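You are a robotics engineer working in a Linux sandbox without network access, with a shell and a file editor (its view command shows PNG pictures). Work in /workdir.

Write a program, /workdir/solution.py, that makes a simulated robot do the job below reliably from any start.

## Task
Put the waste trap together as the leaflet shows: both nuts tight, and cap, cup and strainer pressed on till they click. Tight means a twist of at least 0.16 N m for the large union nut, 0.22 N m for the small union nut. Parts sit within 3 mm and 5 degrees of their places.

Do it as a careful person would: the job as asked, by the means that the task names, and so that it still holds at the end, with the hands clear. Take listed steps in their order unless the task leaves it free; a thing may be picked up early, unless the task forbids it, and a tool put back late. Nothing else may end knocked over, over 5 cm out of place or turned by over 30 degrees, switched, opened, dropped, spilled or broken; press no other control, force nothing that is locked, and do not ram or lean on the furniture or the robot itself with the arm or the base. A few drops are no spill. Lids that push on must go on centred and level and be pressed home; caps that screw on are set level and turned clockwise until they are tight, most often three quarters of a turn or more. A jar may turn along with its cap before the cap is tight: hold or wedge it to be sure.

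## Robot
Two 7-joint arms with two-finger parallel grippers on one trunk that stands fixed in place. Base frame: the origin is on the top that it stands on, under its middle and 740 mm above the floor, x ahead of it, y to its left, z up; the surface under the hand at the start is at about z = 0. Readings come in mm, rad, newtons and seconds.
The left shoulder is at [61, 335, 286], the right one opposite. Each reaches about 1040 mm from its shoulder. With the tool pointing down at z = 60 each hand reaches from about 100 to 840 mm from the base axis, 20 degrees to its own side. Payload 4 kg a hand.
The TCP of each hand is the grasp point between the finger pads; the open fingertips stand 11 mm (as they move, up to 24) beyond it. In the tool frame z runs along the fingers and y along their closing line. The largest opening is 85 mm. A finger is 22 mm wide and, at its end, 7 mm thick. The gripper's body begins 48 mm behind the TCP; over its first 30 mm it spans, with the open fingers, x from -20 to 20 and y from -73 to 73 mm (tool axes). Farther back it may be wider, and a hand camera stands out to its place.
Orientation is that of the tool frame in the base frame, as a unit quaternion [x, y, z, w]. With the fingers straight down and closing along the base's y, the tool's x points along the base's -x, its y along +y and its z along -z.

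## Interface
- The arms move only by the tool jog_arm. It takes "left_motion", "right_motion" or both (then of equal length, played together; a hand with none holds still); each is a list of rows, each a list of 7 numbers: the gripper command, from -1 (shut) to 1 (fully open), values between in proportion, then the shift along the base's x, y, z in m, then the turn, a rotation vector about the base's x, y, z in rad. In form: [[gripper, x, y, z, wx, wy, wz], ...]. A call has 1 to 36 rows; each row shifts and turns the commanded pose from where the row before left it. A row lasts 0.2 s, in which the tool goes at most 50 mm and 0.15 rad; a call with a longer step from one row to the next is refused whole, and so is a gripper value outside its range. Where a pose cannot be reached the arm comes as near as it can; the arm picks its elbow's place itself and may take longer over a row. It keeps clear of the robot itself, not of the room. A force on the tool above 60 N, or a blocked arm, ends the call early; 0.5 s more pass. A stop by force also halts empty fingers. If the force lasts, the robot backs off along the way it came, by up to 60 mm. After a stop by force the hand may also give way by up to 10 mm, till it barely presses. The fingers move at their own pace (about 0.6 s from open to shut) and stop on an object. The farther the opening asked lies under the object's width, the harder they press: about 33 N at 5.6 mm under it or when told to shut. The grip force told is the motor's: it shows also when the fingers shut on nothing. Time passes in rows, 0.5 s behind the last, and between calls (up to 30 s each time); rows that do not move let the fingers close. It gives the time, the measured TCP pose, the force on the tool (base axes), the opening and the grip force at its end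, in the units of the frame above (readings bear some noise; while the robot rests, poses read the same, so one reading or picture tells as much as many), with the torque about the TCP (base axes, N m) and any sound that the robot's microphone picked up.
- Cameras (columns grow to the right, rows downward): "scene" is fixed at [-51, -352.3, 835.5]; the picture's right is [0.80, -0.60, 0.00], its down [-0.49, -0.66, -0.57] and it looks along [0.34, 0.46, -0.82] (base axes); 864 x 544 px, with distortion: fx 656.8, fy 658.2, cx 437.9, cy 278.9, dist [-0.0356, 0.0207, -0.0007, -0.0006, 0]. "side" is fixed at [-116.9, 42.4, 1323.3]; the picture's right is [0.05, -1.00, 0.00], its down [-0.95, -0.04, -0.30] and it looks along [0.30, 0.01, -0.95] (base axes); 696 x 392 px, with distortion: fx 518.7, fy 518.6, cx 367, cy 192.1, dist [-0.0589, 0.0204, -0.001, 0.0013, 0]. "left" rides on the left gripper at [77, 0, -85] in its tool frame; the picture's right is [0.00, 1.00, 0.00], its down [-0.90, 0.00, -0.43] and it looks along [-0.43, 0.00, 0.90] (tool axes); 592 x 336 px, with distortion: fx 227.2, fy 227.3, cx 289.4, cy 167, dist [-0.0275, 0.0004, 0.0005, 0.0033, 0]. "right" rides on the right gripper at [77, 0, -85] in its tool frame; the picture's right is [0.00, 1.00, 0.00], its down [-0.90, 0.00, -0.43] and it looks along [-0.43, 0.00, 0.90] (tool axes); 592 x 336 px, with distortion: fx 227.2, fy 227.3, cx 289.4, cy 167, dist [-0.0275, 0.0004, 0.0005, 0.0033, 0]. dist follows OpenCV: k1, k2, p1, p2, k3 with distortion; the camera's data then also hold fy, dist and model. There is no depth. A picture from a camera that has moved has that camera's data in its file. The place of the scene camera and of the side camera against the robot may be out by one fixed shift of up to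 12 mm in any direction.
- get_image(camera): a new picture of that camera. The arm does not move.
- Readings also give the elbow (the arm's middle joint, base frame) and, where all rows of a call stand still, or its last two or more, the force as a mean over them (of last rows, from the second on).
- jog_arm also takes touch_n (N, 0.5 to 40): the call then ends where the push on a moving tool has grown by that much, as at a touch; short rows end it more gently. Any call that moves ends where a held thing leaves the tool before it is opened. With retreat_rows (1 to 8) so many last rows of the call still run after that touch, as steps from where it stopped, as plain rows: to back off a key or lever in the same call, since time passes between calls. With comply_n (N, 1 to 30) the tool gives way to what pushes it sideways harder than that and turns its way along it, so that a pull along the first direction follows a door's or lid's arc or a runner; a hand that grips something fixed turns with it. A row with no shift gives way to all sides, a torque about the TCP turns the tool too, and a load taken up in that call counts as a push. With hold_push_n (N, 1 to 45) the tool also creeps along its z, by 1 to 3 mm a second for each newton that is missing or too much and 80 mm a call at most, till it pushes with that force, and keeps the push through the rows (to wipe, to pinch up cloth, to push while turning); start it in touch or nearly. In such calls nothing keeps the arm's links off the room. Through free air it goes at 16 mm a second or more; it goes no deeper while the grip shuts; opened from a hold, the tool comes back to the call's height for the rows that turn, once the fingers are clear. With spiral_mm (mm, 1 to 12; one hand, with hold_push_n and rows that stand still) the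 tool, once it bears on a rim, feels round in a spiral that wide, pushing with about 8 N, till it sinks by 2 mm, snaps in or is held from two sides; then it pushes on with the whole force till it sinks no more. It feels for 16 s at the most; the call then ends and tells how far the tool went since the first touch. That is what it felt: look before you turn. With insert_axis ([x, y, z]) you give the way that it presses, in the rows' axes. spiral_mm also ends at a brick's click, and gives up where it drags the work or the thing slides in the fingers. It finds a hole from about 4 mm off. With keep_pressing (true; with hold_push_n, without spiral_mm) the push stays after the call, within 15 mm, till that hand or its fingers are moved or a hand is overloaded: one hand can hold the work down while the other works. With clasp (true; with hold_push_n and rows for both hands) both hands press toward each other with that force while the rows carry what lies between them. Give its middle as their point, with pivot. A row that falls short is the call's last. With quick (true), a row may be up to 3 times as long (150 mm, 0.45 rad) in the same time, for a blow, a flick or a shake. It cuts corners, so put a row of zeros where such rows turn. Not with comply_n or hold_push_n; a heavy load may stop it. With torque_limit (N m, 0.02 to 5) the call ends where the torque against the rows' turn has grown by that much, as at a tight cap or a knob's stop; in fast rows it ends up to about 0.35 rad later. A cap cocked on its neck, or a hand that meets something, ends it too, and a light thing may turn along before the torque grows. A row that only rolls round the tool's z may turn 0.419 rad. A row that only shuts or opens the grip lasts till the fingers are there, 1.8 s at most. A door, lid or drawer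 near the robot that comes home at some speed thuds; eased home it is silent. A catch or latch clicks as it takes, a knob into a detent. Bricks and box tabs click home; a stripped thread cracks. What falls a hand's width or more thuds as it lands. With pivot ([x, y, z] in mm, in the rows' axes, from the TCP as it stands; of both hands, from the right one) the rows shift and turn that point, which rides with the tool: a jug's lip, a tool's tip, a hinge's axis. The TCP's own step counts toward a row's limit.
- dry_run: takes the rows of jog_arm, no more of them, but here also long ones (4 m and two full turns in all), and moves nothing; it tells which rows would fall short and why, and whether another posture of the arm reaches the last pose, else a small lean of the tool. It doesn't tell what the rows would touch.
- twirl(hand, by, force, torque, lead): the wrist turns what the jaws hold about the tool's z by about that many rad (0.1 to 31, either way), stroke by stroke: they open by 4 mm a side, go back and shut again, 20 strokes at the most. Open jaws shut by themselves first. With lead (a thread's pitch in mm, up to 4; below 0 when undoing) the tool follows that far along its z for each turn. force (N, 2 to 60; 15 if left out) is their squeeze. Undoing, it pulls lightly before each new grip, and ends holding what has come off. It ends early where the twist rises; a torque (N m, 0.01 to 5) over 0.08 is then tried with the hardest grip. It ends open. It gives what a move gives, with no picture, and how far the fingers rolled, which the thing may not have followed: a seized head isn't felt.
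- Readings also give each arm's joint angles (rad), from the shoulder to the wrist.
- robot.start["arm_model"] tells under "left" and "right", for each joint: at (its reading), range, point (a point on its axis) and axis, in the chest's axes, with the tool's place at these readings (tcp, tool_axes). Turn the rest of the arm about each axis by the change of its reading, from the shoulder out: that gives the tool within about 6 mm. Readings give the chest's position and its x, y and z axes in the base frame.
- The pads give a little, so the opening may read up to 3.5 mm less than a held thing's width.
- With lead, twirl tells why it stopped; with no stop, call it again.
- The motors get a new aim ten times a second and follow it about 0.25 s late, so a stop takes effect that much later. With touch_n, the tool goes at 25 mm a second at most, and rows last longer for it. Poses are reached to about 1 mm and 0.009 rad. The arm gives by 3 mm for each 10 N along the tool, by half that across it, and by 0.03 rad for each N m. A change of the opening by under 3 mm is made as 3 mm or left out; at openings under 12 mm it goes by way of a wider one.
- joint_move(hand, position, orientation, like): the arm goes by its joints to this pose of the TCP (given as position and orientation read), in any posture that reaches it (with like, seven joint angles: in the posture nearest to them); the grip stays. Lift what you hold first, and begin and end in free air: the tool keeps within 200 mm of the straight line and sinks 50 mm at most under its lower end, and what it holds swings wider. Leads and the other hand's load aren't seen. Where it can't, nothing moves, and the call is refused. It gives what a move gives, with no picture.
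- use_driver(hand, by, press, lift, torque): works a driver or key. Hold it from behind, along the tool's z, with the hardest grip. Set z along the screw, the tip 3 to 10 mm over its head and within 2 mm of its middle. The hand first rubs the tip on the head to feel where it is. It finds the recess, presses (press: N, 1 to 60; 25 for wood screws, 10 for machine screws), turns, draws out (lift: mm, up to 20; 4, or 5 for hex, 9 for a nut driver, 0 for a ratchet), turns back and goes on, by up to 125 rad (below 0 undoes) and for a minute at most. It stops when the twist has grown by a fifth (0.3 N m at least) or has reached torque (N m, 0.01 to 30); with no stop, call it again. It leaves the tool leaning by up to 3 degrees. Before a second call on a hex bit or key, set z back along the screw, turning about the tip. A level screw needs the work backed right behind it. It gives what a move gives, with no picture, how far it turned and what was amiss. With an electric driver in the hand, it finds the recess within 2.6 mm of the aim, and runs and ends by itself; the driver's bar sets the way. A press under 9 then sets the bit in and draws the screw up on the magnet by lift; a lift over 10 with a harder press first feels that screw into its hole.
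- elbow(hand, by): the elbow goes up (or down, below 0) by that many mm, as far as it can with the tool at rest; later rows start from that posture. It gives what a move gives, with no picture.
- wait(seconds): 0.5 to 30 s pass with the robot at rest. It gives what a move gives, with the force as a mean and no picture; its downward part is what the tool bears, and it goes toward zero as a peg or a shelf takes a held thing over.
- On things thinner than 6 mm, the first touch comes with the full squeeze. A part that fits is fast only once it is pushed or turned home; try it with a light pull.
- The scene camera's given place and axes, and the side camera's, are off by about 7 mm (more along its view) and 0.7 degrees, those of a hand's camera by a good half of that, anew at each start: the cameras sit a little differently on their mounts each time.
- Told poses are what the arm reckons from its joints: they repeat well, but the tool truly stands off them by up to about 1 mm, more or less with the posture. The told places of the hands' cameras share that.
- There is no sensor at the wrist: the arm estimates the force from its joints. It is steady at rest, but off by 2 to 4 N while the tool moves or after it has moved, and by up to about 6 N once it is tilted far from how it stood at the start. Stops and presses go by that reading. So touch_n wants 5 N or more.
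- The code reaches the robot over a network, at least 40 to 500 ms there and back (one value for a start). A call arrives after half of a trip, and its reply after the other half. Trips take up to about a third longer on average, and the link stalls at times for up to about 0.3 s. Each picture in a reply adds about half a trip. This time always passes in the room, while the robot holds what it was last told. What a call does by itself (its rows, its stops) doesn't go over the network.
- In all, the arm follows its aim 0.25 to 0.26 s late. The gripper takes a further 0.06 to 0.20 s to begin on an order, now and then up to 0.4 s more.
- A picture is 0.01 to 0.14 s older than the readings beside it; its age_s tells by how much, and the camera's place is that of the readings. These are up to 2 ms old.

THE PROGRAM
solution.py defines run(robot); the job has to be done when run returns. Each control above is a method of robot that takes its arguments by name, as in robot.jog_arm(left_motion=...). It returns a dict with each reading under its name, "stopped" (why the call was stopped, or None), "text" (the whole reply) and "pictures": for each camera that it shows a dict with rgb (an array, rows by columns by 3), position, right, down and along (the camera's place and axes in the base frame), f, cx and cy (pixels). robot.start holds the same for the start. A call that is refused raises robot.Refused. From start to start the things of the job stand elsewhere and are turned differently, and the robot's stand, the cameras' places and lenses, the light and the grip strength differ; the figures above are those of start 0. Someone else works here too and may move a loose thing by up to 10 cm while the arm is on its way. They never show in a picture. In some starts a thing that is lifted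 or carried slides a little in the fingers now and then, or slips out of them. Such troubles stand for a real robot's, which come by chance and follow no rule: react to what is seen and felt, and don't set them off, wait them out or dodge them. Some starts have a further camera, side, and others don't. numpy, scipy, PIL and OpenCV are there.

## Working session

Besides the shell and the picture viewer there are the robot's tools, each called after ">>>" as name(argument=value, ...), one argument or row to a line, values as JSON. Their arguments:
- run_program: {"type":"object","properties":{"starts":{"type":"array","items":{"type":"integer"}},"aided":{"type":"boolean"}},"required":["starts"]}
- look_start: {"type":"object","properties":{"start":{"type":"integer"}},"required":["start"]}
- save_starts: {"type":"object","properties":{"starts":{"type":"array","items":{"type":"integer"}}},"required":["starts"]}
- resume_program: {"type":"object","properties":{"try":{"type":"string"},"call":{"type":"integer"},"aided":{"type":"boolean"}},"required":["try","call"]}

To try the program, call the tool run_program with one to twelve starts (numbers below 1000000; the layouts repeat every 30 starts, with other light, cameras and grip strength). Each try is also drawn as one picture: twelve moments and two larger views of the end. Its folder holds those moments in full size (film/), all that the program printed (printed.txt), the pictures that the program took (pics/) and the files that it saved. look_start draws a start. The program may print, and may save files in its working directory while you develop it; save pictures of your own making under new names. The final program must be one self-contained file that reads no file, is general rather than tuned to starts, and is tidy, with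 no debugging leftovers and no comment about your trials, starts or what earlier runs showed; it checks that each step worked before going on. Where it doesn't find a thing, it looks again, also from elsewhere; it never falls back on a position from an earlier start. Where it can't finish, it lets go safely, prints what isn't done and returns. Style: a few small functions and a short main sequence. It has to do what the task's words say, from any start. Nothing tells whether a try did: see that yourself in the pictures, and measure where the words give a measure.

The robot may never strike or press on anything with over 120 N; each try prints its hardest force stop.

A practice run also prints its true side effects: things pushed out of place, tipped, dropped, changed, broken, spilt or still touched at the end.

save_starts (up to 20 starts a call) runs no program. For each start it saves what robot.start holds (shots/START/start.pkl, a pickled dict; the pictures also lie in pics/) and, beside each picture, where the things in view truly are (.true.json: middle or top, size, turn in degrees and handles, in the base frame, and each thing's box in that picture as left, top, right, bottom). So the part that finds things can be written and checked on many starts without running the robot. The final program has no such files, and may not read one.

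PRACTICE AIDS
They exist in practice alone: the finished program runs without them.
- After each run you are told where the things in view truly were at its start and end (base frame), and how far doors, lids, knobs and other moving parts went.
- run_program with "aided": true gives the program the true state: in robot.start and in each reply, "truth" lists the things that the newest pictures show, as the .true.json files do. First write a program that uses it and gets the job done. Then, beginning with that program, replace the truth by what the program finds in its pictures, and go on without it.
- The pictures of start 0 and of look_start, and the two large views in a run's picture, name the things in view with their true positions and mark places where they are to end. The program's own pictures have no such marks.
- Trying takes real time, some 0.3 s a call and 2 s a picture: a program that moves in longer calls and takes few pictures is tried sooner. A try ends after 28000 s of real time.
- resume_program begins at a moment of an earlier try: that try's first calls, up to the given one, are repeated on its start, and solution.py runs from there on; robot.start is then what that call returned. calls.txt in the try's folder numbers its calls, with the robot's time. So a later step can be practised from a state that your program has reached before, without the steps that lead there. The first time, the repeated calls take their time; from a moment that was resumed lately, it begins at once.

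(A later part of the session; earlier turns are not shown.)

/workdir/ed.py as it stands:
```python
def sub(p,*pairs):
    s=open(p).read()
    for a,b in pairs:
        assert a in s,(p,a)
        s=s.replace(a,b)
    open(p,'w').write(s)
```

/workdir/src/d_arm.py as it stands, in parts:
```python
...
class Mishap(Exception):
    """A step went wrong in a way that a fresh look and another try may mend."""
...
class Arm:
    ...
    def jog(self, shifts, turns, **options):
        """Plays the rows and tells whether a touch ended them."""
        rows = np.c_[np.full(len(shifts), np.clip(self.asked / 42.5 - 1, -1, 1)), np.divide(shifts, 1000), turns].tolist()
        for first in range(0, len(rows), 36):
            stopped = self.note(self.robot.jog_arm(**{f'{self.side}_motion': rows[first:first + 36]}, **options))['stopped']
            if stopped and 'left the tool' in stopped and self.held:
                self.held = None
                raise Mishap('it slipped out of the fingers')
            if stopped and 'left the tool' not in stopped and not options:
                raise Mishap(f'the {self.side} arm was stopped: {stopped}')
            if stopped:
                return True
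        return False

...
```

```bash
cd /workdir; cat src/e_scene.py src/f_plan.py
```

```text
# ---------------------------------------------------------------- knowing where things are

HEADINGS = np.arange(0, 2 * np.pi, np.pi / 12)
SWEEP = [(307, 60, 0), (327, 338, 0.6), (350, 57, 1.6), (424, 113, 3.0), (408, 284, 3.5), (350, 303, 4.7)]
TABLE = np.array([[110, -500, -8], [610, 540, 104]])


def cheapest(costs, surcharge):
    """The index and total of the cheapest choice. The surcharge is dear to work out, so it is asked only while it can matter."""
    best, least, floor = None, np.inf, 4
    for i in np.argsort(costs):
        if costs[i] + 0.7 * floor >= least:
            break
        extra = surcharge(i)
        floor = min(floor, extra)
        if costs[i] + extra < least:
            best, least = i, costs[i] + extra
    return best, least


class Scene:
    """The arms, and where the things were last seen. The trap's body grows by each part that is done."""

    def __init__(self, robot):
        self.arms = [Arm(robot, 'left', 1), Arm(robot, 'right', -1)]
        self.arm, self.trap, self.props, self.loose, self.done = None, None, [], {}, []

    def seat(self, part):
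        return part.at(self.trap.point(part.seat))

    def top(self):
        return max([113] + [part.seat[2] + part.shape.half for part in self.done])

    def things(self, but=None):
        return [self.trap] * bool(self.trap) + self.clutter(but)

    def clutter(self, but=None):
        return self.props + [body for part, body in self.loose.items() if part is not but]

    def obstacles(self, but=None):
        return [FURNITURE, *self.things(but)]

    def use(self, arm):
        """Parks the arm that was at work, unless it is this one."""
        if self.arm not in (arm, None):
            self.arm.travel(*self.arm.parking(), self.obstacles(), 85)
        self.arm = arm

    def look_round(self, place, count, distance=80, subject=None):
        """Views of a place from well different sides."""
        arm, views = self.arm, []
        headings, pitches, asides, backs = lattice(HEADINGS[::2], [0, -0.5, 0.6], [-35, 0, 60], distance + np.array([0, 40, 100, 160])).T
        rotations = upright_tool(headings) @ turn(pitches[:, None] * Y)
        positions = place - asides[:, None] * rotations[..., 0] - backs[:, None] * rotations[..., 2]
        eyes = positions + rotations @ CAMERA
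        costs = norm(eyes - place) / 60 + arm.strain(positions, rotations) + 6 * abs(pitches)
        probes = place + 20 * np.c_[np.cos(HEADINGS), np.sin(HEADINGS), 0 * HEADINGS + 0.3]

        @lru_cache(None)
        def drawback(i):
            if gaps(positions[i] + arm.points(85) @ rotations[i].T, self.obstacles()).min() < 20:
                return np.inf
            return 5 * hidden(eyes[i], probes, self.things(subject)).mean()

        for _ in range(count):
            best, _ = cheapest(costs + 0.15 * arm.effort(positions, rotations), drawback)
            if best is None:
                raise Mishap('there is no room to look')
            arm.travel(positions[best], rotations[best], self.obstacles(), None if arm.held else 85)
            views.append(arm.look())
            costs = costs + 5 * np.exp(-angle_between(eyes - place, eyes[best] - place) / 0.45)
        return views

    def sweep(self, arm, shift):
        """Views of an arm's half of the table."""
        self.use(arm)
        for x, y, heading in SWEEP:
            position = np.array([x, arm.sign * y, max(210, self.top() + 60)]) + shift * [1, arm.sign, 1]
            arm.travel(position, upright_tool(arm.sign * heading), self.obstacles(), 85)
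            yield arm.look()

    def calibrate(self, views):
        """Finds the trap and, from how it looks from all sides, how the working arm's camera sits."""
        self.trap = find_standing(views, self.trap or TRAP, 'neutral', (14, 74, 106))
        close = [view for x in (0, 100) for view in self.look_round(self.trap.point((x, 0, self.top())), 2, 45)]
        own = [view for view in views + close if view.mount is self.arm.mount]
        for _ in range(2):
            self.trap, quality = refine(own, self.trap, STANDING, [4, 4, 0.04, 3, 3, 7, 0.01, 0.01, 0.01], self.clutter(), self.arm.mount)
        if quality < 0.35:
            self.arm.mount[:] = 0
            raise Mishap('the trap does not show clearly')

    def survey(self, shift=0 * Z):
        """Looks over the whole table with both arms."""
        views, self.loose = [], {}
        for arm in sorted(self.arms, key=lambda each: each is not self.arm):
            views += self.sweep(arm, shift)
            if not arm.mount.any():
                self.calibrate(views)
        self.track_trap(views)
        board = refine(views, find_standing(views, BOARD, 'green', (7,)), STANDING, [4, 4, 0.02], [self.trap])[0]
        leaflet = refine(views, find_standing(views, LEAFLET, 'neutral', (2,)), STANDING, [6, 8, 0.02], [self.trap])[0]
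        self.props = [board if board.rotation[0, 0] > 0 else board.moved(0, np.pi * Z), leaflet]
        self.update(views, *TABLE)

    def search(self, place):
        """Looks afresh at what lies round a place."""
        views = self.look_round(np.r_[place[:2], 20], 6, 170)
        self.track_trap(views)
        self.update(views, *np.clip(np.r_[place[:2], 0] + np.outer([-170, 170], [1, 1, 1]), *TABLE))

    def update(self, views, low, high):
        found = find_parts(views, [part for part in PARTS if part not in self.done], low, high,
                           [self.trap, self.props[1]], [self.trap, *self.props])
        self.loose.update(found)

    def track_trap(self, views, others=()):
        """Follows the trap's small shifts, and looks for it again if it isn't where it was."""
        trap, quality = refine(views, self.trap, STANDING, [3, 3, 0.04], [*others, *self.clutter()])
        if quality < 0.3:
            views = self.look_round(self.trap.point((45, 0, 60)), 5, self.top() + 30)
            trap = find_standing(views, self.trap, 'neutral', (14, 74, 106))
            trap, quality = refine(views, trap, STANDING, [4, 4, 0.04])
        if quality < 0.3:
            raise Mishap('the trap does not show clearly')
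        self.trap = trap

    def confirm(self, part, views, doubt=False):
        """Measures a loose part again in close views, the last of which has to show it by itself."""
        others = self.things(part)
        body, quality = refine_part(views, part, self.loose[part], others, (3, 3, 2, 0.08, 0.08))
        if doubt:
            level = body.centre[2] - part.depth(body.axis)[()]
            fits = poses_near(part, body.centre, level + np.array([-3, 0, 3]), views, others)
            body, _ = max([(body, quality + 0.04), *fits], key=lambda fit: fit[1])
        if agreement(views[-1:], body, others) < 0.25:
            del self.loose[part]
            raise Mishap('it is no longer where it was seen', body.centre)
        self.loose[part] = part.settled(body)

    def inspect(self, part):
        """Looks for the part on the trap, and notes where it is."""
        views = self.look_round(self.seat(part).centre, 3, 60, part)
        self.loose.pop(part, None)
        self.track_trap(views, [self.seat(part)])
        seat = self.seat(part)
        body, quality = refine_part(views, part, seat, self.things(), (1.5, 1.5, 3, 0.06, 0.06))
        if quality < 0.4:
            levels = np.arange(seat.centre[2] - part.shape.half, self.top() + 4, 3)
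            body, quality = max([(body, quality + 0.04), *poses_near(part, seat.centre, levels, views, self.things())],
                                key=lambda fit: fit[1])
        if quality > 0.35:
            self.loose[part] = part.settled(body)

    def offset(self, part):
        """How far a part is beside its seat, above it, and tilted."""
        body = self.loose[part]
        shift = body.centre - self.seat(part).centre
        return norm(shift[:2]), shift[2], angle_between(body.axis, Z)

    def finish(self, part):
        del self.loose[part]
        self.done.append(part)
        self.trap = Body([solid(part.shape, part.seat), *self.trap.solids], self.trap.centre, self.trap.rotation, self.trap.seen + 1)


# ---------------------------------------------------------------- choosing how to hold and to place

Grasp = namedtuple('Grasp', 'arm position rotation opening')
APPROACH = 55  # how far back along the fingers a grasp begins
SLACK = 10  # how much wider than a part the fingers open to let it go


def crowding(points, bodies):
    """A cost that grows as the points come near the bodies' solids and is infinite where they touch."""
    nearest = gaps(points, bodies)
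    return 2 * np.exp(-nearest / 4).sum() if nearest.min() > 0.6 else np.inf


def swept(position, rotation, opening):
    """The points that the hand passes on its way down and along its fingers to a pose."""
    way = [-back * rotation[:, 2] + up * Z for back, up in ((0, 0), (12, 0), (30, 0), (APPROACH, 0), (APPROACH, 40), (0, 40))]
    return (position + np.array(way)[:, None] + hand_points(round(opening)) @ rotation.T).reshape(-1, 3)


def holding(held, centre, on_side=False):
    """Tool poses, one for each heading, that put a held body upright, or on its side, with its centre there."""
    rotations = upright_tool(HEADINGS)
    axes = rotations @ held.axis
    rotations = turn(swing(axes, unit(axes * [1, 1, 0]) if on_side else Z)) @ rotations
    return centre - rotations @ held.centre, rotations


def best_pose(arm, positions, rotations, opening, bodies, rise=APPROACH):
    """The pose that suits the arm best and that the open hand can reach and leave, as (cost, position, rotation)."""
    costs = (arm.strain(positions, rotations) + arm.strain(positions + rise * Z, rotations)
             + 0.05 * arm.effort(positions, rotations) + np.where(rotations[:, 2, 2] < -0.45, 0, np.inf))
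    best, cost = cheapest(costs, lambda i: crowding(swept(positions[i], rotations[i], opening), bodies))
    return cost, positions[best or 0], rotations[best or 0]


def hover_height(scene, part):
    """How far above its seat a part is held while it is lined up."""
    return scene.top() + 22 + part.shape.half - part.seat[2]


def plan_placing(scene, arm, part, held):
    return best_pose(arm, *holding(held, scene.seat(part).centre + part.travel * Z), part.grip.width + SLACK,
                     scene.obstacles(part), hover_height(scene, part))


def grasp_poses(part, body):
    """Tool poses all round a part, with their openings and what speaks against them."""
    grip = part.grip
    spins, pitches, depths, slacks = lattice(HEADINGS, grip.pitches, [1, 0.55] if grip.beyond else [1], [16, 8]).T
    level = unit(np.cross(Z, body.axis) + 1e-6 * Y)
    rotations = np.c_[np.cross(level, body.axis), level, body.axis] @ upright_tool(spins) @ turn(pitches[:, None] * Y)
    positions = (body.centre + (grip.height - part.shape.half) * body.axis + rotations @ grip.aside
                 + (grip.beyond * depths - fingertip(grip.width))[:, None] * rotations[..., 2])
    slants = angle_between(rotations[..., 2], -Z)
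    costs = (4 * abs(pitches) + 1.5 * slants + 3 * abs(rotations[:, 2, 1]) + 3 * (1 - depths) + (16 - slacks) / 8
             + np.where(slants < 1, 0, np.inf))
    return positions, rotations, grip.width + slacks, costs


def plan_grasp(scene, part):
    """The best way to take a part, if at all possible so that it can go straight onto the trap."""
    body, others = scene.loose[part], scene.obstacles(part)
    positions, rotations, openings, costs = grasp_poses(part, body)

    @lru_cache(None)
    def placing(arm, centre, axis):
        cost = plan_placing(scene, arm, part, part.at(centre, np.array(axis)))[0]
        return min(cost, 15 if axis[2] < -0.45 else 30)

    def surcharge(arm, i):
        position, rotation = positions[i], rotations[i]
        hand = np.vstack([swept(position, rotation, openings[i]), position + hand_points(round(part.grip.width + 4)) @ rotation.T])
        cost = crowding(hand, others) + 0.3 * crowding(hand, [body])
        centre, axis = (body.centre - position) @ rotation, body.axis @ rotation
        return cost if cost == np.inf else cost + placing(arm, tuple(centre.round()), tuple(axis.round(2)))

    plans = []
    for arm in scene.arms:
        reach = arm.strain(positions, rotations) + arm.strain(positions - APPROACH * rotations[..., 2], rotations)
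        change = 1.5 * (arm is not scene.arm) + 0.05 * arm.effort(positions, rotations)
        plans.append((arm, *cheapest(costs + reach + change, lambda i: surcharge(arm, i))))
    arm, best, _ = min(plans, key=lambda plan: plan[2])
    if best is None:
        raise Mishap('the fingers find no room round it', body.centre)
    return Grasp(arm, positions[best], rotations[best], openings[best])


def plan_parking(scene, part):
    """Where to set the held part down: on a free, level spot, upright if the hand allows and else on its side."""
    arm, board = scene.arm, scene.props[0]
    spots = lattice(np.arange(230, 440, 25.), np.arange(-300, 330, 25.), LEVELS[:2])
    rim = (part.shape.reach + 12) * np.c_[np.cos(HEADINGS), np.sin(HEADINGS), 0 * HEADINGS]
    for on_side in (False, True):
        for spot in spots[np.argsort(norm(spots - arm.position))]:
            borne = (board.distance(spot * [1, 1, 0] + rim + 4 * Z) < 0) == (spot[2] > 0)
            if borne.all() and gaps(spot + rim + 20 * Z, scene.things(part)).min() > 15:
                centre = spot + (part.shape.radius if on_side else part.shape.half) * Z
                cost, position, rotation = best_pose(arm, *holding(arm.held, centre, on_side), part.grip.width + SLACK, scene.obstacles(part))
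                if cost < 6:
                    return position, rotation
    raise Mishap('there is no free spot to set it down')
```

```bash
cd /workdir; cat src/g_job.py; cat hooks.py devtools.py lg lgp
```

```text
# ---------------------------------------------------------------- the steps

TRIES = 8


def pick_up(scene, part):
    scene.use(plan_grasp(scene, part).arm)
    views = scene.look_round(scene.loose[part].centre, 2, 70, part)
    scene.confirm(part, views, doubt=True)
    (arm, position, rotation, opening), planned = plan_grasp(scene, part), scene.loose[part]
    held = planned.at((planned.centre - position) @ rotation, rotation.T @ planned.rotation)
    scene.use(arm)
    arm.travel(position - APPROACH * rotation[:, 2], rotation, scene.obstacles(), opening)
    scene.confirm(part, views + [arm.look()])
    position = position + scene.loose[part].centre - planned.centre
    arm.settle(position - APPROACH * rotation[:, 2], rotation)
    arm.shift(position - arm.position, step=5, touch_n=7)
    if norm(position - arm.position) > 3:
        raise Mishap('the fingers met something on their way', planned.centre)
    arm.grip(0)
    if abs(arm.opening - part.grip.width) > min(4, part.grip.width / 2):
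        raise Mishap('the fingers did not close on it', planned.centre)
    del scene.loose[part]
    arm.held = held
    arm.shift(25 * Z, step=10)


def let_go(arm):
    arm.held = None
    arm.grip(arm.opening + SLACK * (arm.squeeze > 5))
    arm.shift(-30 * arm.rotation[:, 2])


def set_down(scene, part):
    arm = scene.arm
    position, rotation = plan_parking(scene, part)
    arm.travel(position + 30 * Z, rotation, scene.obstacles())
    arm.shift(-45 * Z, step=4, touch_n=5)
    scene.loose[part] = part.at(position + rotation @ arm.held.centre, arm.load().axis)
    let_go(arm)


def measure_load(arm, part, view):
    """Measures how the part lies in the fingers, which keep it from rolling unless they hold it by its wall."""
    twists = np.kron(np.eye(2), arm.rotation.T)[:5]
    spread = [2, 0.8, 0.3, 0.06, 0.06] if part in RINGS else [2, 0.8, 2, 1e-4, 0.06]
    near, near_quality = refine([view], arm.load(), twists, spread, search=False)
    body, quality = refine([view], arm.load(), twists, spread)
    if max(quality, near_quality) < 0.22:
        raise Mishap('it does not lie in the fingers as it should')
    body = body if quality > near_quality + 0.04 else near
    arm.held = body.at((body.centre - arm.position) @ arm.rotation, arm.rotation.T @ body.rotation)


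def line_up(scene, part):
    """Brings the held part upright over its seat, by views that show both."""
    arm = scene.arm
    for _ in range(4):
        view = arm.look()
        measure_load(arm, part, view)
        scene.track_trap([view], [arm.load()])
        tilt = swing(arm.load().axis, Z)
        rotation = turn(tilt * (norm(tilt) > 0.035)) @ arm.rotation
        position = scene.seat(part).centre + hover_height(scene, part) * Z - rotation @ arm.held.centre
        error = norm((position - arm.position)[:2])
        if error > 15:
            arm.travel(position, rotation, scene.obstacles())
        arm.settle(position, rotation)
        if error < 2.5 and norm(tilt) < 0.1:
            return
    raise Mishap('it does not line up with its seat')


def lower(scene, part):
    """Lowers the held part to where it rests, feeling round for the way where it is held up."""
    arm = scene.arm

    def left():
        return arm.load().centre[2] - part.seat[2] - part.travel

    arm.shift(-(left() + 3) * Z, step=5, touch_n=6)
    if left() > 6:
        arm.jog([0 * Z] * 2, [0 * Z] * 2, hold_push_n=10, spiral_mm=4, insert_axis=[0, 0, -1])
        arm.shift(-(left() + 3) * Z, step=5, touch_n=6)
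    if left() > 6:
        raise Mishap('it does not go on')


def hook_on(scene, part):
    """Slips a ring over its tube: the side away from the fingers first, which then guides the rest on."""
    arm = scene.arm
    far, bore = unit(arm.rotation[:, 1] * [-1, -1, 0]), part.shape.profile[0, 0]
    lip = bore * far - part.shape.half * Z
    rim, steep = scene.seat(part).centre + part.travel * Z + lip - 0.5 * far, min(0.35, 5.6 / bore)

    def carry(beyond, above, tilt, **options):
        """Tilts the ring and puts the lower edge of its bore, on the far side, that far from the tube's rim."""
        tilted = turn(tilt * np.cross(Z, far))
        rotation = turn(swing(arm.load().axis, tilted @ Z)) @ arm.rotation
        position = rim + beyond * far + above * Z - tilted @ lip - rotation @ arm.held.centre
        arm.shift(position - arm.position, turns_between(arm.rotation, rotation), step=2, **options)

    arm.shift((rim[2] + 16 - arm.load().centre[2]) * Z)
    carry(3, 4, steep)
    carry(3, -3.6, steep)
    carry(-1, -3.6, steep)
    carry(-1, -3.6, 0.08)
    carry(-1, -9, 0.03, touch_n=5)


def put_on(scene, part):
    """Takes the held part to the trap, or sets it down for a better grasp. Tells whether it is on the trap."""
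    arm = scene.arm
    cost, position, rotation = plan_placing(scene, arm, part, arm.held)
    if cost == np.inf:
        set_down(scene, part)
        return False
    arm.travel(position + (hover_height(scene, part) - part.travel) * Z, rotation, scene.obstacles())
    line_up(scene, part)
    arm.sounds.clear()
    (hook_on if part in RINGS else lower)(scene, part)
    scene.loose[part] = arm.load()
    let_go(arm)
    return True


def reach_down(scene, part, opening, tips):
    """Brings the upright hand down the part's axis until the fingertips touch or are at that height.

    Returns the pose that it came from.
    """
    arm = scene.arm
    goal = np.r_[scene.seat(part).centre[:2], tips + fingertip(opening)]
    rise = max(scene.top(), scene.loose[part].centre[2] + part.shape.reach) + 12 - tips
    cost, position, rotation = best_pose(arm, np.tile(goal, (len(HEADINGS), 1)), upright_tool(HEADINGS), opening,
                                         [FURNITURE, *scene.clutter(part)], rise)
    if cost == np.inf:
        raise Mishap('the hand cannot get over it')
    arm.travel(position + rise * Z, rotation, scene.obstacles(), opening)
    arm.settle(position + rise * Z, rotation)
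    arm.shift(-rise * Z, step=5, touch_n=6)
    return position + rise * Z, rotation


def press(scene, part):
    """Pushes the part home with the fingertips. Tells whether it has clicked, if it is to."""
    arm, (opening, height) = scene.arm, part.push
    above = reach_down(scene, part, opening, part.seat[2] - part.shape.half + height - 1)
    arm.jog([0 * Z] * 10, [0 * Z] * 10, hold_push_n=34 if part in CLICKING else 8)
    arm.settle(*above, tolerance=2)
    return part not in CLICKING or any('snap' in sound or 'click' in sound for sound in arm.sounds)


def screw(scene, part):
    """Turns the nut clockwise. Tells whether it has come tight."""
    arm, grip = scene.arm, part.grip
    bottom = scene.loose[part].centre[2] - part.shape.half
    above, _ = reach_down(scene, part, grip.width + SLACK, bottom + grip.height - grip.beyond + 1)
    tight = any('torque asked' in arm.note(arm.robot.twirl(hand=arm.side, by=15, force=15, torque=0.35, lead=2.5))['text']
                for _ in range(3))
    arm.shift(above - arm.position)
    return tight


def engaged(scene, part):
    """Whether the part is so far onto its place that pushing or turning takes it home."""
    beside, above, tilt = scene.offset(part)
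    if part in RINGS:
        return part.push and beside < 4 and above + part.shape.profile[0, 0] * np.sin(tilt) < part.travel
    return beside < 4 and above < 9 and tilt < 0.1


def seated(scene, part):
    beside, above, tilt = scene.offset(part)
    return np.hypot(beside, above) < 2.2 and tilt < 0.07


def advance(scene, part):
    """Takes a part as far toward its seat as it goes in one try."""
    if part not in scene.loose:
        raise Mishap('it is nowhere to be seen')
    fresh = not engaged(scene, part)
    if fresh:
        pick_up(scene, part)
        if not put_on(scene, part):
            return
    fast = screw(scene, part) if part in NUTS else press(scene, part) if part.push and (part.travel or not fresh) else True
    scene.inspect(part)
    if part not in scene.loose:
        raise Mishap('it does not show on the trap', scene.seat(part).centre)
    if fast and seated(scene, part):
        scene.finish(part)


def recover(scene, part, mishap):
    """Frees the hand and looks for the part afresh: on the trap, where things went wrong, and all over the table."""
    arm = scene.arm
    place = mishap.args[1] if len(mishap.args) > 1 else None
    if arm.held:
        arm.shift(max(0, scene.seat(part).centre[2] + hover_height(scene, part) - arm.load().centre[2]) * Z)
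        set_down(scene, part)
        return
    let_go(arm)
    scene.loose.pop(part, None)
    if place is not None and norm((place - scene.seat(part).centre)[:2]) < 45:
        scene.inspect(part)
    if place is not None and part not in scene.loose:
        scene.search(place)
    if part not in scene.loose:
        scene.survey(RANDOM.uniform([-40, -40, 0], [0, 80, 60]))


def install(scene, part):
    mishap = None
    for _ in range(TRIES):
        try:
            if mishap:
                recover(scene, part, mishap)
            mishap = None
            advance(scene, part)
        except Mishap as trouble:
            mishap = trouble
            print(f'{part.name}: {mishap.args[0]}')
        if part in scene.done:
            return True
    return False


def run(robot):
    scene = Scene(robot)
    for arm in scene.arms:
        arm.unfold(*arm.parking())
    scene.survey()
    for part in PARTS:
        if not install(scene, part):
            break
    scene.use(None)
    print('not done:', [part.name for part in PARTS if part not in scene.done])
import functools, traceback, inspect as _inspect
_LOG=open('log.txt','w',buffering=1); _PK=open('views.pkl','wb'); _S=dict(t=0,stack=[],n=0,truth={},scene=None,part=None,calls=0)
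def log(*a): print(f"{_S['t']:6.1f}",' '*len(_S['stack']),*a,file=_LOG)
def _fmt(x):
    if isinstance(x,Part): return NAME[x]
    if isinstance(x,Body): return f'<{x.centre.round(1)} t{tiltof(x)}>'
    if isinstance(x,Grasp): return f'G({x.arm.side} {x.position.round(1)} slant {np.degrees(angle_between(x.rotation[:,2],-Z)):.0f} open {x.opening:.0f} {x.arm.postures(x.position[None],x.rotation[None])[0]})'
    if isinstance(x,(tuple,)): return '('+', '.join(map(_fmt,x))+')'
    if isinstance(x,(float,np.floating)): return f'{x:.2f}'
    if isinstance(x,(bool,np.bool_,int,str)): return str(x)
    if isinstance(x,np.ndarray) and x.size<=9: return str(x.round(1).ravel())
    if isinstance(x,dict): return '{'+', '.join(f'{_fmt(k)}:{_fmt(v)}' for k,v in x.items())+'}'
    return ''
def _save(sc,part):
    pose=lambda b:(b.centre,b.rotation)
    pickle.dump(dict(trap=pose(sc.trap),props=[pose(b) for b in sc.props],loose={NAME[p]:pose(b) for p,b in sc.loose.items()},done=[NAME[p] for p in sc.done],mounts=[a.mount for a in sc.arms],arm=sc.arms.index(sc.arm)),open(f'state_{NAME[part]}.pkl','wb'))
def restore(robot,run,name):
    d=pickle.load(open(f'/workdir/runs/{run}/state_{name}.pkl','rb')); robot.start=robot.wait(seconds=0.5); sc=Scene(robot)
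    sc.trap=TRAP.at(*d['trap']); sc.props=[B.at(*x) for B,x in zip((BOARD,LEAFLET),d['props'])]; sc.arm=sc.arms[d['arm']]
    for a,m in zip(sc.arms,d['mounts']): a.mount[:]=m
    for n in d['done']: sc.loose[SHORT[n]]=0; sc.finish(SHORT[n])
    sc.loose={SHORT[n]:SHORT[n].model.at(*x) for n,x in d['loose'].items()}
    return sc
def resume(robot,run,name,last='strainer'):
    sc=restore(robot,run,name)
    for p in PARTS[PARTS.index(SHORT[name]):PARTS.index(SHORT[last])+1]:
        if not install(sc,p): break
    sc.use(None); print('done',[NAME[p] for p in sc.done])
def _wrap(f,name,enter=True):
    @functools.wraps(f)
    def g(*a,**k):
        for x in a:
            if isinstance(x,Scene): _S['scene']=x
            if isinstance(x,Part) and name=='install': _S['part']=x; _save(_S['scene'],x)
        if enter: log('>',name,*[s for s in map(_fmt,a) if s],f"[call {_S['calls']}]")
        _S['stack'].append(name)
        try: r=f(*a,**k)
        except Mishap as e: _S['stack'].pop(); log('!',name,e.args[0]); raise
        _S['stack'].pop()
        if _fmt(r): log('<',name,_fmt(r))
        return r
    return g
for _n in 'install advance recover pick_up put_on set_down line_up lower hook_on press screw take_off'.split():
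    if _n in globals(): globals()[_n]=_wrap(globals()[_n],_n)
for _n in 'plan_grasp find_parts agreement plan_parking seated engaged'.split():
    if _n in globals(): globals()[_n]=_wrap(globals()[_n],_n,False)
for _n in 'survey search calibrate confirm inspect track_trap'.split(): setattr(Scene,_n,_wrap(getattr(Scene,_n),_n))
Scene.offset=_wrap(Scene.offset,'offset',False)
_refine=refine
def refine(views,body,twists,spread,others=(),mount=None,search=True):
    r,q=_refine(views,body,twists,spread,others,mount,search)
    if 'find_parts' not in _S['stack'] and 'agreement' not in _S['stack']:
        log(f'refine v{[v.n for v in views][-4:]} solids {len(body.solids)} {_fmt(r)} d{(r.centre-body.centre).round(1)} rot{np.degrees(turns_between(body.rotation,r.rotation)).round(1)} q {q:.2f}','' if mount is None else mount*[1,1,1,57,57,57])
        pickle.dump(('fit',[v.n for v in views],list(_S['stack']),_S['part'] and NAME[_S['part']],len(body.solids),r.centre,r.rotation,q),_PK); _PK.flush()
    return r,q
_note=Arm.note
def _note2(self,reply):
    _note(self,reply); _S['t']=reply['time_s']; _S['reply']=reply; _S['calls']+=reply['time_s']>0
    if reply['time_s']>0 and not reply.get('pictures'):
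        extra=[l[:160] for l in reply['text'].split('\n') if not l.startswith(('left_','right_','time_s','chest','left joints','right joints','truth','stops so far'))]
        log('.',self.side[0],self.position,'f',self.force,'w',self.opening,self.squeeze,'q3 %.1f q7 %.1f'%(self.joints[2],self.joints[6]),extra or '')
    return reply
Arm.note=_note2
_look=Arm.look
def _look2(self):
    rb=self.robot
    class P:
        def get_image(_,**k): _S['reply']=rb.get_image(**k); _S['calls']+=1; return _S['reply']
    self.robot=P(); v=_look(self); self.robot=rb; v.n=_S['n']; _S['n']+=1; r=_S['reply']; T={t['name']:t for t in r.get('truth',[])}; _S['truth'].update(T)
    pickle.dump(('view',dict(n=v.n,tag=list(_S['stack']),part=_S['part'] and NAME[_S['part']],side=self.side,pic=r['pictures'][self.side],P=self.position,R=self.rotation,w=self.opening,truth=T,mount=self.mount.copy())),_PK); _PK.flush()
    t=_S['part'] and T.get(_S['part'].name); tr=T.get('bottle trap')
    log('view',v.n,t and (t['centre'],t['tilt']) or '',tr and ('trap',true_trap(tr).centre.round(1),tr['yaw']) or '')
    return v
Arm.look=_look2
_run=run
def run(robot):
    t=time.time()
    try: (globals().get('experiment') or _run)(robot)
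    except Exception: log(traceback.format_exc()); print(traceback.format_exc()[-500:])
    print('sim',_S['t'],'real',round(time.time()-t),'cpu',round(time.process_time()),'views',_S['n'])
np.set_printoptions(precision=2,suppress=True,linewidth=160,legacy='1.25')
SHORT=dict(hose=HOSE,pipe=PIPE,red=RED,blue=BLUE,lnut=LARGE_NUT,snut=SMALL_NUT,cap=CAP,cup=CUP,gasket=GASKET,strainer=STRAINER)
NAME={p:k for k,p in SHORT.items()}
FULL={**{k:p.name for k,p in SHORT.items()},'trap':'bottle trap','board':'green work board','leaflet':'waste trap leaflet'}
def load(run):
    o=pickle.load(open(f'/workdir/runs/{run}/out.pkl','rb')); mounts={'left':np.zeros(6),'right':np.zeros(6)}; T={}; views=[]
    for x in o:
        v=View(x['pic'],mounts[x['side']],Body(gripper(x['w']),x['P'],x['R'])); v.side=x['side']; v.tag=x['tag']; views.append(v); T.update(x['truth'])
    return views,{k:T[f] for k,f in FULL.items() if f in T},mounts
def draw(v,bodies,box=None,z=3,occ=(),col=(255,0,255),centre=None,size=60,show=True):
    if centre is not None:
        u=v.project(np.array(centre,float)); box=(int(np.clip(u[0],-500,1500)-size),int(np.clip(u[1],-500,1500)-size),2*size,2*size)
    if box is None: box=(0,0,*v.size)
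    im=cv2.warpAffine(v.rgb[:,:,::-1].copy(),np.array([[z,0,-box[0]*z],[0,z,-box[1]*z]],float),(int(box[2]*z),int(box[3]*z)),flags=cv2.INTER_CUBIC)
    for b in bodies:
        P,_=Body(b.solids,b.centre,b.rotation).outline(v.eye)
        if show: P=P[v.shows(P,[*bodies,*occ])]
        for p in np.clip((v.project(P)-box[:2])*z,-1e4,1e4): cv2.circle(im,(int(p[0]*8),int(p[1]*8)),7,col,-1,cv2.LINE_AA,3)
    return im
def sheet(ims,cols,name='a'):
    ims=list(ims)
    while len(ims)%cols: ims.append(ims[0]*0)
    cv2.imwrite(f'/workdir/v/{name}.png',np.vstack([np.hstack(ims[i:i+cols]) for i in range(0,len(ims),cols)]))
def true_trap(t):
    a=np.radians(t['yaw']); R=turn(a*Z)
    return TRAP.at(np.array([*t['centre'][:2],0])+R@[-45,-1,0],R)
def old_scene(run):
    views,T,m=load(run); S=pickle.load(open('/workdir/scene.pkl','rb'))[run]
    for k in m: m[k][:]=S[0][k]
    tr,bo,le=[B.at(*x) for B,x in zip((TRAP,BOARD,LEAFLET),S[1:])]
    return views,T,(tr,bo if bo.rotation[0,0]>0 else bo.moved(0,np.pi*Z),le)
tiltof=lambda b: round(float(np.degrees(angle_between(b.axis,Z))),1)
yawof=lambda b: round(float(np.degrees(np.arctan2(b.rotation[1,0],b.rotation[0,0]))),1)
#!/bin/bash
# lg RUN FROM TO
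awk -v a=$2 -v b=$3 '$1+0>=a && $1+0<=b' runs/$1/log.txt | sed "s/('trap', array(\(.*\)), \(.*\))/T\1 \2/; s/  */ /g; s/the force on the tool changed by as much as was asked/TOUCH/; s/the commanded pose is now the measured one/SYNC/" | cut -c1-${4:-190}
#!/bin/bash
# lgp RUN PART [lines] [width]
awk -v p="> install $2 " 'index($0,"> install ")&&f{exit} index($0,p){f=1} f' runs/$1/log.txt | sed "s/('trap', array(\(.*\)), \(.*\))/T\1 \2/; s/  */ /g; s/the force on the tool changed by as much as was asked/TOUCH/; s/the commanded pose is now the measured one/SYNC/; s/; the commanded pose now lies on the row's line, as far along as the tool got//; s/ q3 [-0-9.]* q7 [-0-9.]*//; s/stopped in row/row/; s/ (left hand)//; s/ (right hand)//" | cut -c1-${4:-170} | head -${3:-1000}
```

```bash
cd /workdir; python - <<'E'
import ed
ed.sub('src/d_arm.py',("raise Mishap('it slipped out of the fingers')","raise Mishap('it slipped out of the fingers', self.position)"))
E
cat dev.py; grep -n "slipped" src/*.py
```

```text
import pickle, glob, json, sys, time, os
os.environ.setdefault('OPENBLAS_NUM_THREADS','1')
SRC=''.join(open(f).read() for f in sorted(glob.glob('/workdir/src/*.py')))
open('/tmp/SRC.py','w').write(SRC)
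exec(compile(SRC,'/tmp/SRC.py','exec'))
exec(open('/workdir/devtools.py').read())
src/d_arm.py:87:                raise Mishap('it slipped out of the fingers', self.position)
```

>>> run_program(
  starts=[33,38,47,32,48,60],
  aided=true,
)

```text
start 33: the program ran to its end; ended at 345 s after 159 calls; force stops 0; side effects: none; picture: runs/040_start33/film.png
truly, at the start (base frame, mm): bottle trap middle [224.0, 108.0, 59.0], turned -176.0 degrees; tail pipe middle [399.0, 145.0, 51.0], turned -123.0 degrees; hose tail middle [463.0, -56.0, 34.0], turned -178.0 degrees; large sealing ring middle [251.0, -75.0, 13.0], turned -38.0 degrees; small sealing ring middle [350.0, -141.0, 13.0], turned -33.0 degrees; sink gasket middle [255.0, 315.0, 19.0], turned -90.0 degrees; large union nut middle [215.0, 240.0, 22.0], turned -90.0 degrees; small union nut middle [159.0, -120.0, 20.0], turned 106.0 degrees; blanking cap middle [236.0, -136.0, 17.0], turned -124.0 degrees; waste cup middle [404.0, 320.0, 32.0], turned -113.0 degrees; sink strainer middle [393.0, -219.0, 19.0], turned 95.0 degrees; waste trap leaflet middle [565.0, 5.0, 133.0], turned -90.0 degrees; green work board middle [295.0, 80.0, 12.0], turned -90.0 degrees
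truly, at the end (base frame, mm): bottle trap middle [224.0, 108.0, 59.0], turned -176.0 degrees; tail pipe middle [267.0, 113.0, 130.0], turned -108.0 degrees; hose tail middle [168.0, 105.0, 124.0], turned -9.0 degrees; large sealing ring middle [251.0, -75.0, 13.0], turned -38.0 degrees; small sealing ring middle [332.0, -125.0, 13.0], turned 10.0 degrees; sink gasket middle [255.0, 315.0, 19.0], turned -90.0 degrees; large union nut middle [215.0, 240.0, 22.0], turned -90.0 degrees; small union nut middle [159.0, -120.0, 20.0], turned 106.0 degrees; blanking cap middle [236.0, -136.0, 17.0], turned -124.0 degrees; waste cup middle [404.0, 320.0, 32.0], turned -113.0 degrees; sink strainer middle [393.0, -219.0, 19.0], turned 95.0 degrees; tea towel middle [499.0, 754.0, 19.0], its own corners [[497.0, 874.0, 1.0], [452.0, 782.0, 1.0], [536.0, 627.0, 1.0], [449.0, 702.0, 21.0]], 20% lying open
not done: ['small sealing ring', 'large sealing ring', 'large union nut', 'small union nut', 'blanking cap', 'waste cup', 'sink gasket', 'sink strainer']
sim 345.4 real 767 cpu 46 views 50

start 38: the program ran to its end; ended at 582 s after 256 calls; force stops 0; side effects: none; picture: runs/040_start38/film.png
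truly, at the start (base frame, mm): bottle trap middle [300.0, 75.0, 61.0], turned 173.0 degrees; tail pipe middle [466.0, 251.0, 51.0], turned 131.0 degrees; hose tail middle [454.0, -22.0, 47.0], turned 46.0 degrees; large sealing ring middle [373.0, 243.0, 13.0], turned -88.0 degrees; small sealing ring middle [339.0, -52.0, 13.0], turned -146.0 degrees; sink gasket middle [303.0, 321.0, 19.0], turned -88.0 degrees; large union nut middle [265.0, 245.0, 22.0], turned -88.0 degrees; small union nut middle [367.0, -114.0, 22.0], turned 102.0 degrees; blanking cap middle [240.0, -127.0, 17.0], turned 37.0 degrees; waste cup middle [394.0, 410.0, 26.0], turned -57.0 degrees; sink strainer middle [412.0, -202.0, 24.0], turned 57.0 degrees; waste trap leaflet middle [611.0, 60.0, 133.0], turned -89.0 degrees; green work board middle [349.0, 88.0, 12.0], turned -88.0 degrees
truly, at the end (base frame, mm): bottle trap middle [300.0, 75.0, 61.0], turned 173.0 degrees; tail pipe middle [345.0, 70.0, 131.0], turned 116.0 degrees; hose tail middle [246.0, 83.0, 127.0], turned 75.0 degrees; large sealing ring middle [347.0, 70.0, 172.0], turned -122.0 degrees; small sealing ring middle [246.0, 84.0, 118.0], turned 73.0 degrees; sink gasket middle [303.0, 321.0, 19.0], turned -88.0 degrees; large union nut middle [265.0, 245.0, 22.0], turned -88.0 degrees; small union nut middle [367.0, -114.0, 22.0], turned 102.0 degrees; blanking cap middle [240.0, -127.0, 17.0], turned 37.0 degrees; waste cup middle [394.0, 410.0, 26.0], turned -57.0 degrees; sink strainer middle [412.0, -202.0, 24.0], turned 57.0 degrees
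large sealing ring: the left arm fell short of its goal
large sealing ring: it is nowhere to be seen
large sealing ring: it is nowhere to be seen
large sealing ring: it is nowhere to be seen
large sealing ring: it is nowhere to be seen
not done: ['large sealing ring', 'large union nut', 'small union nut', 'blanking cap', 'waste cup', 'sink gasket', 'sink strainer']
sim 582.4 real 1188 cpu 132 views 94

start 47: the program ran to its end; ended at 401 s after 167 calls; force stops 0; side effects: none; picture: runs/040_start47/film.png
truly, at the start (base frame, mm): bottle trap middle [341.0, -67.0, 61.0], turned -89.0 degrees; tail pipe middle [457.0, 113.0, 51.0], turned 177.0 degrees; hose tail middle [433.0, -257.0, 47.0], turned 53.0 degrees; large sealing ring middle [343.0, 100.0, 13.0], turned -113.0 degrees; small sealing ring middle [420.0, -370.0, 5.0], turned -81.0 degrees; sink gasket middle [298.0, 168.0, 19.0], turned -89.0 degrees; large union nut middle [201.0, 128.0, 20.0], turned 48.0 degrees; small union nut middle [294.0, -212.0, 22.0], turned -18.0 degrees; blanking cap middle [287.0, -367.0, 13.0], turned 9.0 degrees; waste cup middle [408.0, 206.0, 32.0], turned 23.0 degrees; sink strainer middle [357.0, -298.0, 27.0], turned -169.0 degrees; waste trap leaflet middle [615.0, -75.0, 133.0], turned -91.0 degrees; green work board middle [340.0, -67.0, 12.0], turned -89.0 degrees
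truly, at the end (base frame, mm): bottle trap middle [341.0, -67.0, 61.0], turned -89.0 degrees; tail pipe middle [340.0, -21.0, 131.0], turned 170.0 degrees; hose tail middle [341.0, -122.0, 127.0], turned 84.0 degrees; large sealing ring middle [343.0, 100.0, 13.0], turned -113.0 degrees; small sealing ring middle [343.0, -125.0, 162.0], turned -81.0 degrees; sink gasket middle [298.0, 168.0, 19.0], turned -89.0 degrees; large union nut middle [201.0, 128.0, 20.0], turned 48.0 degrees; small union nut middle [294.0, -212.0, 22.0], turned -18.0 degrees; blanking cap middle [287.0, -367.0, 13.0], turned 9.0 degrees; waste cup middle [408.0, 206.0, 32.0], turned 23.0 degrees; sink strainer middle [357.0, -298.0, 27.0], turned -169.0 degrees; tea towel middle [550.0, 604.0, 19.0], its own corners [[548.0, 724.0, 1.0], [502.0, 632.0, 1.0], [587.0, 477.0, 1.0], [499.0, 552.0, 21.0]], 20% lying open
not done: ['small sealing ring', 'large sealing ring', 'large union nut', 'small union nut', 'blanking cap', 'waste cup', 'sink gasket', 'sink strainer']
sim 400.8 real 864 cpu 45 views 54

start 32: the program ran to its end; ended at 625 s after 226 calls; force stops 0; side effects: none; picture: runs/040_start32/film.png
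truly, at the start (base frame, mm): bottle trap middle [330.0, 60.0, 61.0], turned -15.0 degrees; tail pipe middle [461.0, 204.0, 51.0], turned -104.0 degrees; hose tail middle [490.0, 142.0, 39.0], turned 10.0 degrees; large sealing ring middle [477.0, 291.0, 12.0], turned 132.0 degrees; small sealing ring middle [242.0, -151.0, 13.0], turned 129.0 degrees; sink gasket middle [305.0, 265.0, 19.0], turned -90.0 degrees; large union nut middle [353.0, -123.0, 22.0], turned -7.0 degrees; small union nut middle [240.0, -85.0, 22.0], turned -168.0 degrees; blanking cap middle [333.0, -197.0, 17.0], turned -136.0 degrees; waste cup middle [405.0, 265.0, 32.0], turned -90.0 degrees; sink strainer middle [473.0, -242.0, 25.0], turned -47.0 degrees; waste trap leaflet middle [615.0, 30.0, 133.0], turned -90.0 degrees; green work board middle [345.0, 30.0, 12.0], turned -90.0 degrees
truly, at the end (base frame, mm): bottle trap middle [330.0, 59.0, 61.0], turned -15.0 degrees; tail pipe middle [286.0, 70.0, 131.0], turned -103.0 degrees; hose tail middle [383.0, 44.0, 127.0], turned 10.0 degrees; large sealing ring middle [478.0, 290.0, 11.0], turned 132.0 degrees; small sealing ring middle [383.0, 44.0, 118.0], turned 162.0 degrees; sink gasket middle [304.0, 264.0, 19.0], turned -90.0 degrees; large union nut middle [352.0, -124.0, 22.0], turned -7.0 degrees; small union nut middle [239.0, -86.0, 22.0], turned -168.0 degrees; blanking cap middle [332.0, -198.0, 17.0], turned -136.0 degrees; waste cup middle [405.0, 264.0, 32.0], turned -90.0 degrees; sink strainer middle [473.0, -243.0, 24.0], turned -48.0 degrees; tea towel middle [549.0, 704.0, 19.0], its own corners [[548.0, 824.0, 1.0], [502.0, 732.0, 1.0], [586.0, 577.0, 1.0], [499.0, 652.0, 21.0]], 20% lying open
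small sealing ring: the left arm fell short of its goal
small sealing ring: it is nowhere to be seen
small sealing ring: it is nowhere to be seen
small sealing ring: it is nowhere to be seen
small sealing ring: it is nowhere to be seen
not done: ['small sealing ring', 'large sealing ring', 'large union nut', 'small union nut', 'blanking cap', 'waste cup', 'sink gasket', 'sink strainer']
sim 624.7 real 1322 cpu 138 views 86

start 48: the program ran to its end; ended at 915 s after 371 calls; force stops 0; side effects: none; picture: runs/040_start48/film.png
truly, at the start (base frame, mm): bottle trap middle [346.0, 130.0, 61.0], turned -90.0 degrees; tail pipe middle [452.0, 237.0, 51.0], turned -72.0 degrees; hose tail middle [466.0, -67.0, 47.0], turned 42.0 degrees; large sealing ring middle [378.0, 366.0, 13.0], turned 60.0 degrees; small sealing ring middle [321.0, -159.0, 9.0], turned 103.0 degrees; sink gasket middle [305.0, 365.0, 19.0], turned -90.0 degrees; large union nut middle [241.0, 22.0, 22.0], turned 180.0 degrees; small union nut middle [235.0, -63.0, 22.0], turned 18.0 degrees; blanking cap middle [324.0, -112.0, 17.0], turned 100.0 degrees; waste cup middle [469.0, 376.0, 32.0], turned -96.0 degrees; sink strainer middle [429.0, -139.0, 27.0], turned 44.0 degrees; waste trap leaflet middle [615.0, 130.0, 133.0], turned -90.0 degrees; green work board middle [345.0, 130.0, 12.0], turned -90.0 degrees
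truly, at the end (base frame, mm): bottle trap middle [345.0, 130.0, 61.0], turned -91.0 degrees; tail pipe middle [345.0, 175.0, 131.0], turned -69.0 degrees; hose tail middle [342.0, 75.0, 127.0], turned 56.0 degrees; large sealing ring middle [345.0, 175.0, 118.0], turned 44.0 degrees; small sealing ring middle [342.0, 75.0, 117.0], turned 101.0 degrees; sink gasket middle [305.0, 356.0, 19.0], turned -93.0 degrees; large union nut middle [345.0, 175.0, 113.0], turned -149.0 degrees; small union nut middle [343.0, 75.0, 112.0], turned 34.0 degrees; blanking cap middle [343.0, 75.0, 160.0], turned 114.0 degrees; waste cup middle [345.0, 175.0, 179.0], turned -127.0 degrees; sink strainer middle [429.0, -139.0, 27.0], turned 44.0 degrees
sink gasket: the fingers did not close on it
sink gasket: the fingers did not close on it
sink gasket: the fingers did not close on it
sink gasket: the fingers did not close on it
sink gasket: the fingers did not close on it
not done: ['sink gasket', 'sink strainer']
sim 915.0 real 2270 cpu 79 views 120

start 60: the program ran to its end; ended at 823 s after 297 calls; force stops 0; side effects: none; picture: runs/040_start60/film.png
truly, at the start (base frame, mm): bottle trap middle [276.0, 46.0, 61.0], turned 95.0 degrees; tail pipe middle [408.0, 142.0, 51.0], turned 115.0 degrees; hose tail middle [438.0, 7.0, 39.0], turned -130.0 degrees; large sealing ring middle [290.0, 240.0, 13.0], turned -90.0 degrees; small sealing ring middle [402.0, -148.0, 13.0], turned -175.0 degrees; sink gasket middle [255.0, 315.0, 19.0], turned -90.0 degrees; large union nut middle [215.0, 240.0, 22.0], turned -90.0 degrees; small union nut middle [167.0, -90.0, 22.0], turned -18.0 degrees; blanking cap middle [251.0, -172.0, 17.0], turned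 20.0 degrees; waste cup middle [401.0, 358.0, 32.0], turned 136.0 degrees; sink strainer middle [318.0, -174.0, 27.0], turned -174.0 degrees; waste trap leaflet middle [565.0, 80.0, 133.0], turned -90.0 degrees; green work board middle [295.0, 80.0, 12.0], turned -90.0 degrees
truly, at the end (base frame, mm): bottle trap middle [276.0, 46.0, 61.0], turned 95.0 degrees; tail pipe middle [281.0, 1.0, 131.0], turned 113.0 degrees; hose tail middle [273.0, 101.0, 127.0], turned -115.0 degrees; large sealing ring middle [281.0, 1.0, 118.0], turned -106.0 degrees; small sealing ring middle [273.0, 100.0, 117.0], turned 48.0 degrees; sink gasket middle [255.0, 315.0, 19.0], turned -90.0 degrees; large union nut middle [281.0, 1.0, 113.0], turned -103.0 degrees; small union nut middle [273.0, 101.0, 112.0], turned 31.0 degrees; blanking cap middle [251.0, -172.0, 17.0], turned 20.0 degrees; waste cup middle [401.0, 358.0, 32.0], turned 136.0 degrees; sink strainer middle [318.0, -174.0, 27.0], turned -174.0 degrees; tea towel middle [499.0, 754.0, 19.0], its own corners [[497.0, 874.0, 1.0], [452.0, 782.0, 1.0], [536.0, 627.0, 1.0], [449.0, 702.0, 21.0]], 20% lying open
blanking cap: it is no longer where it was seen
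blanking cap: the fingers find no room round it
blanking cap: it is no longer where it was seen
blanking cap: the left arm fell short of its goal
blanking cap: it is no longer where it was seen
not done: ['blanking cap', 'waste cup', 'sink gasket', 'sink strainer']
sim 823.2 real 1897 cpu 111 views 104
```

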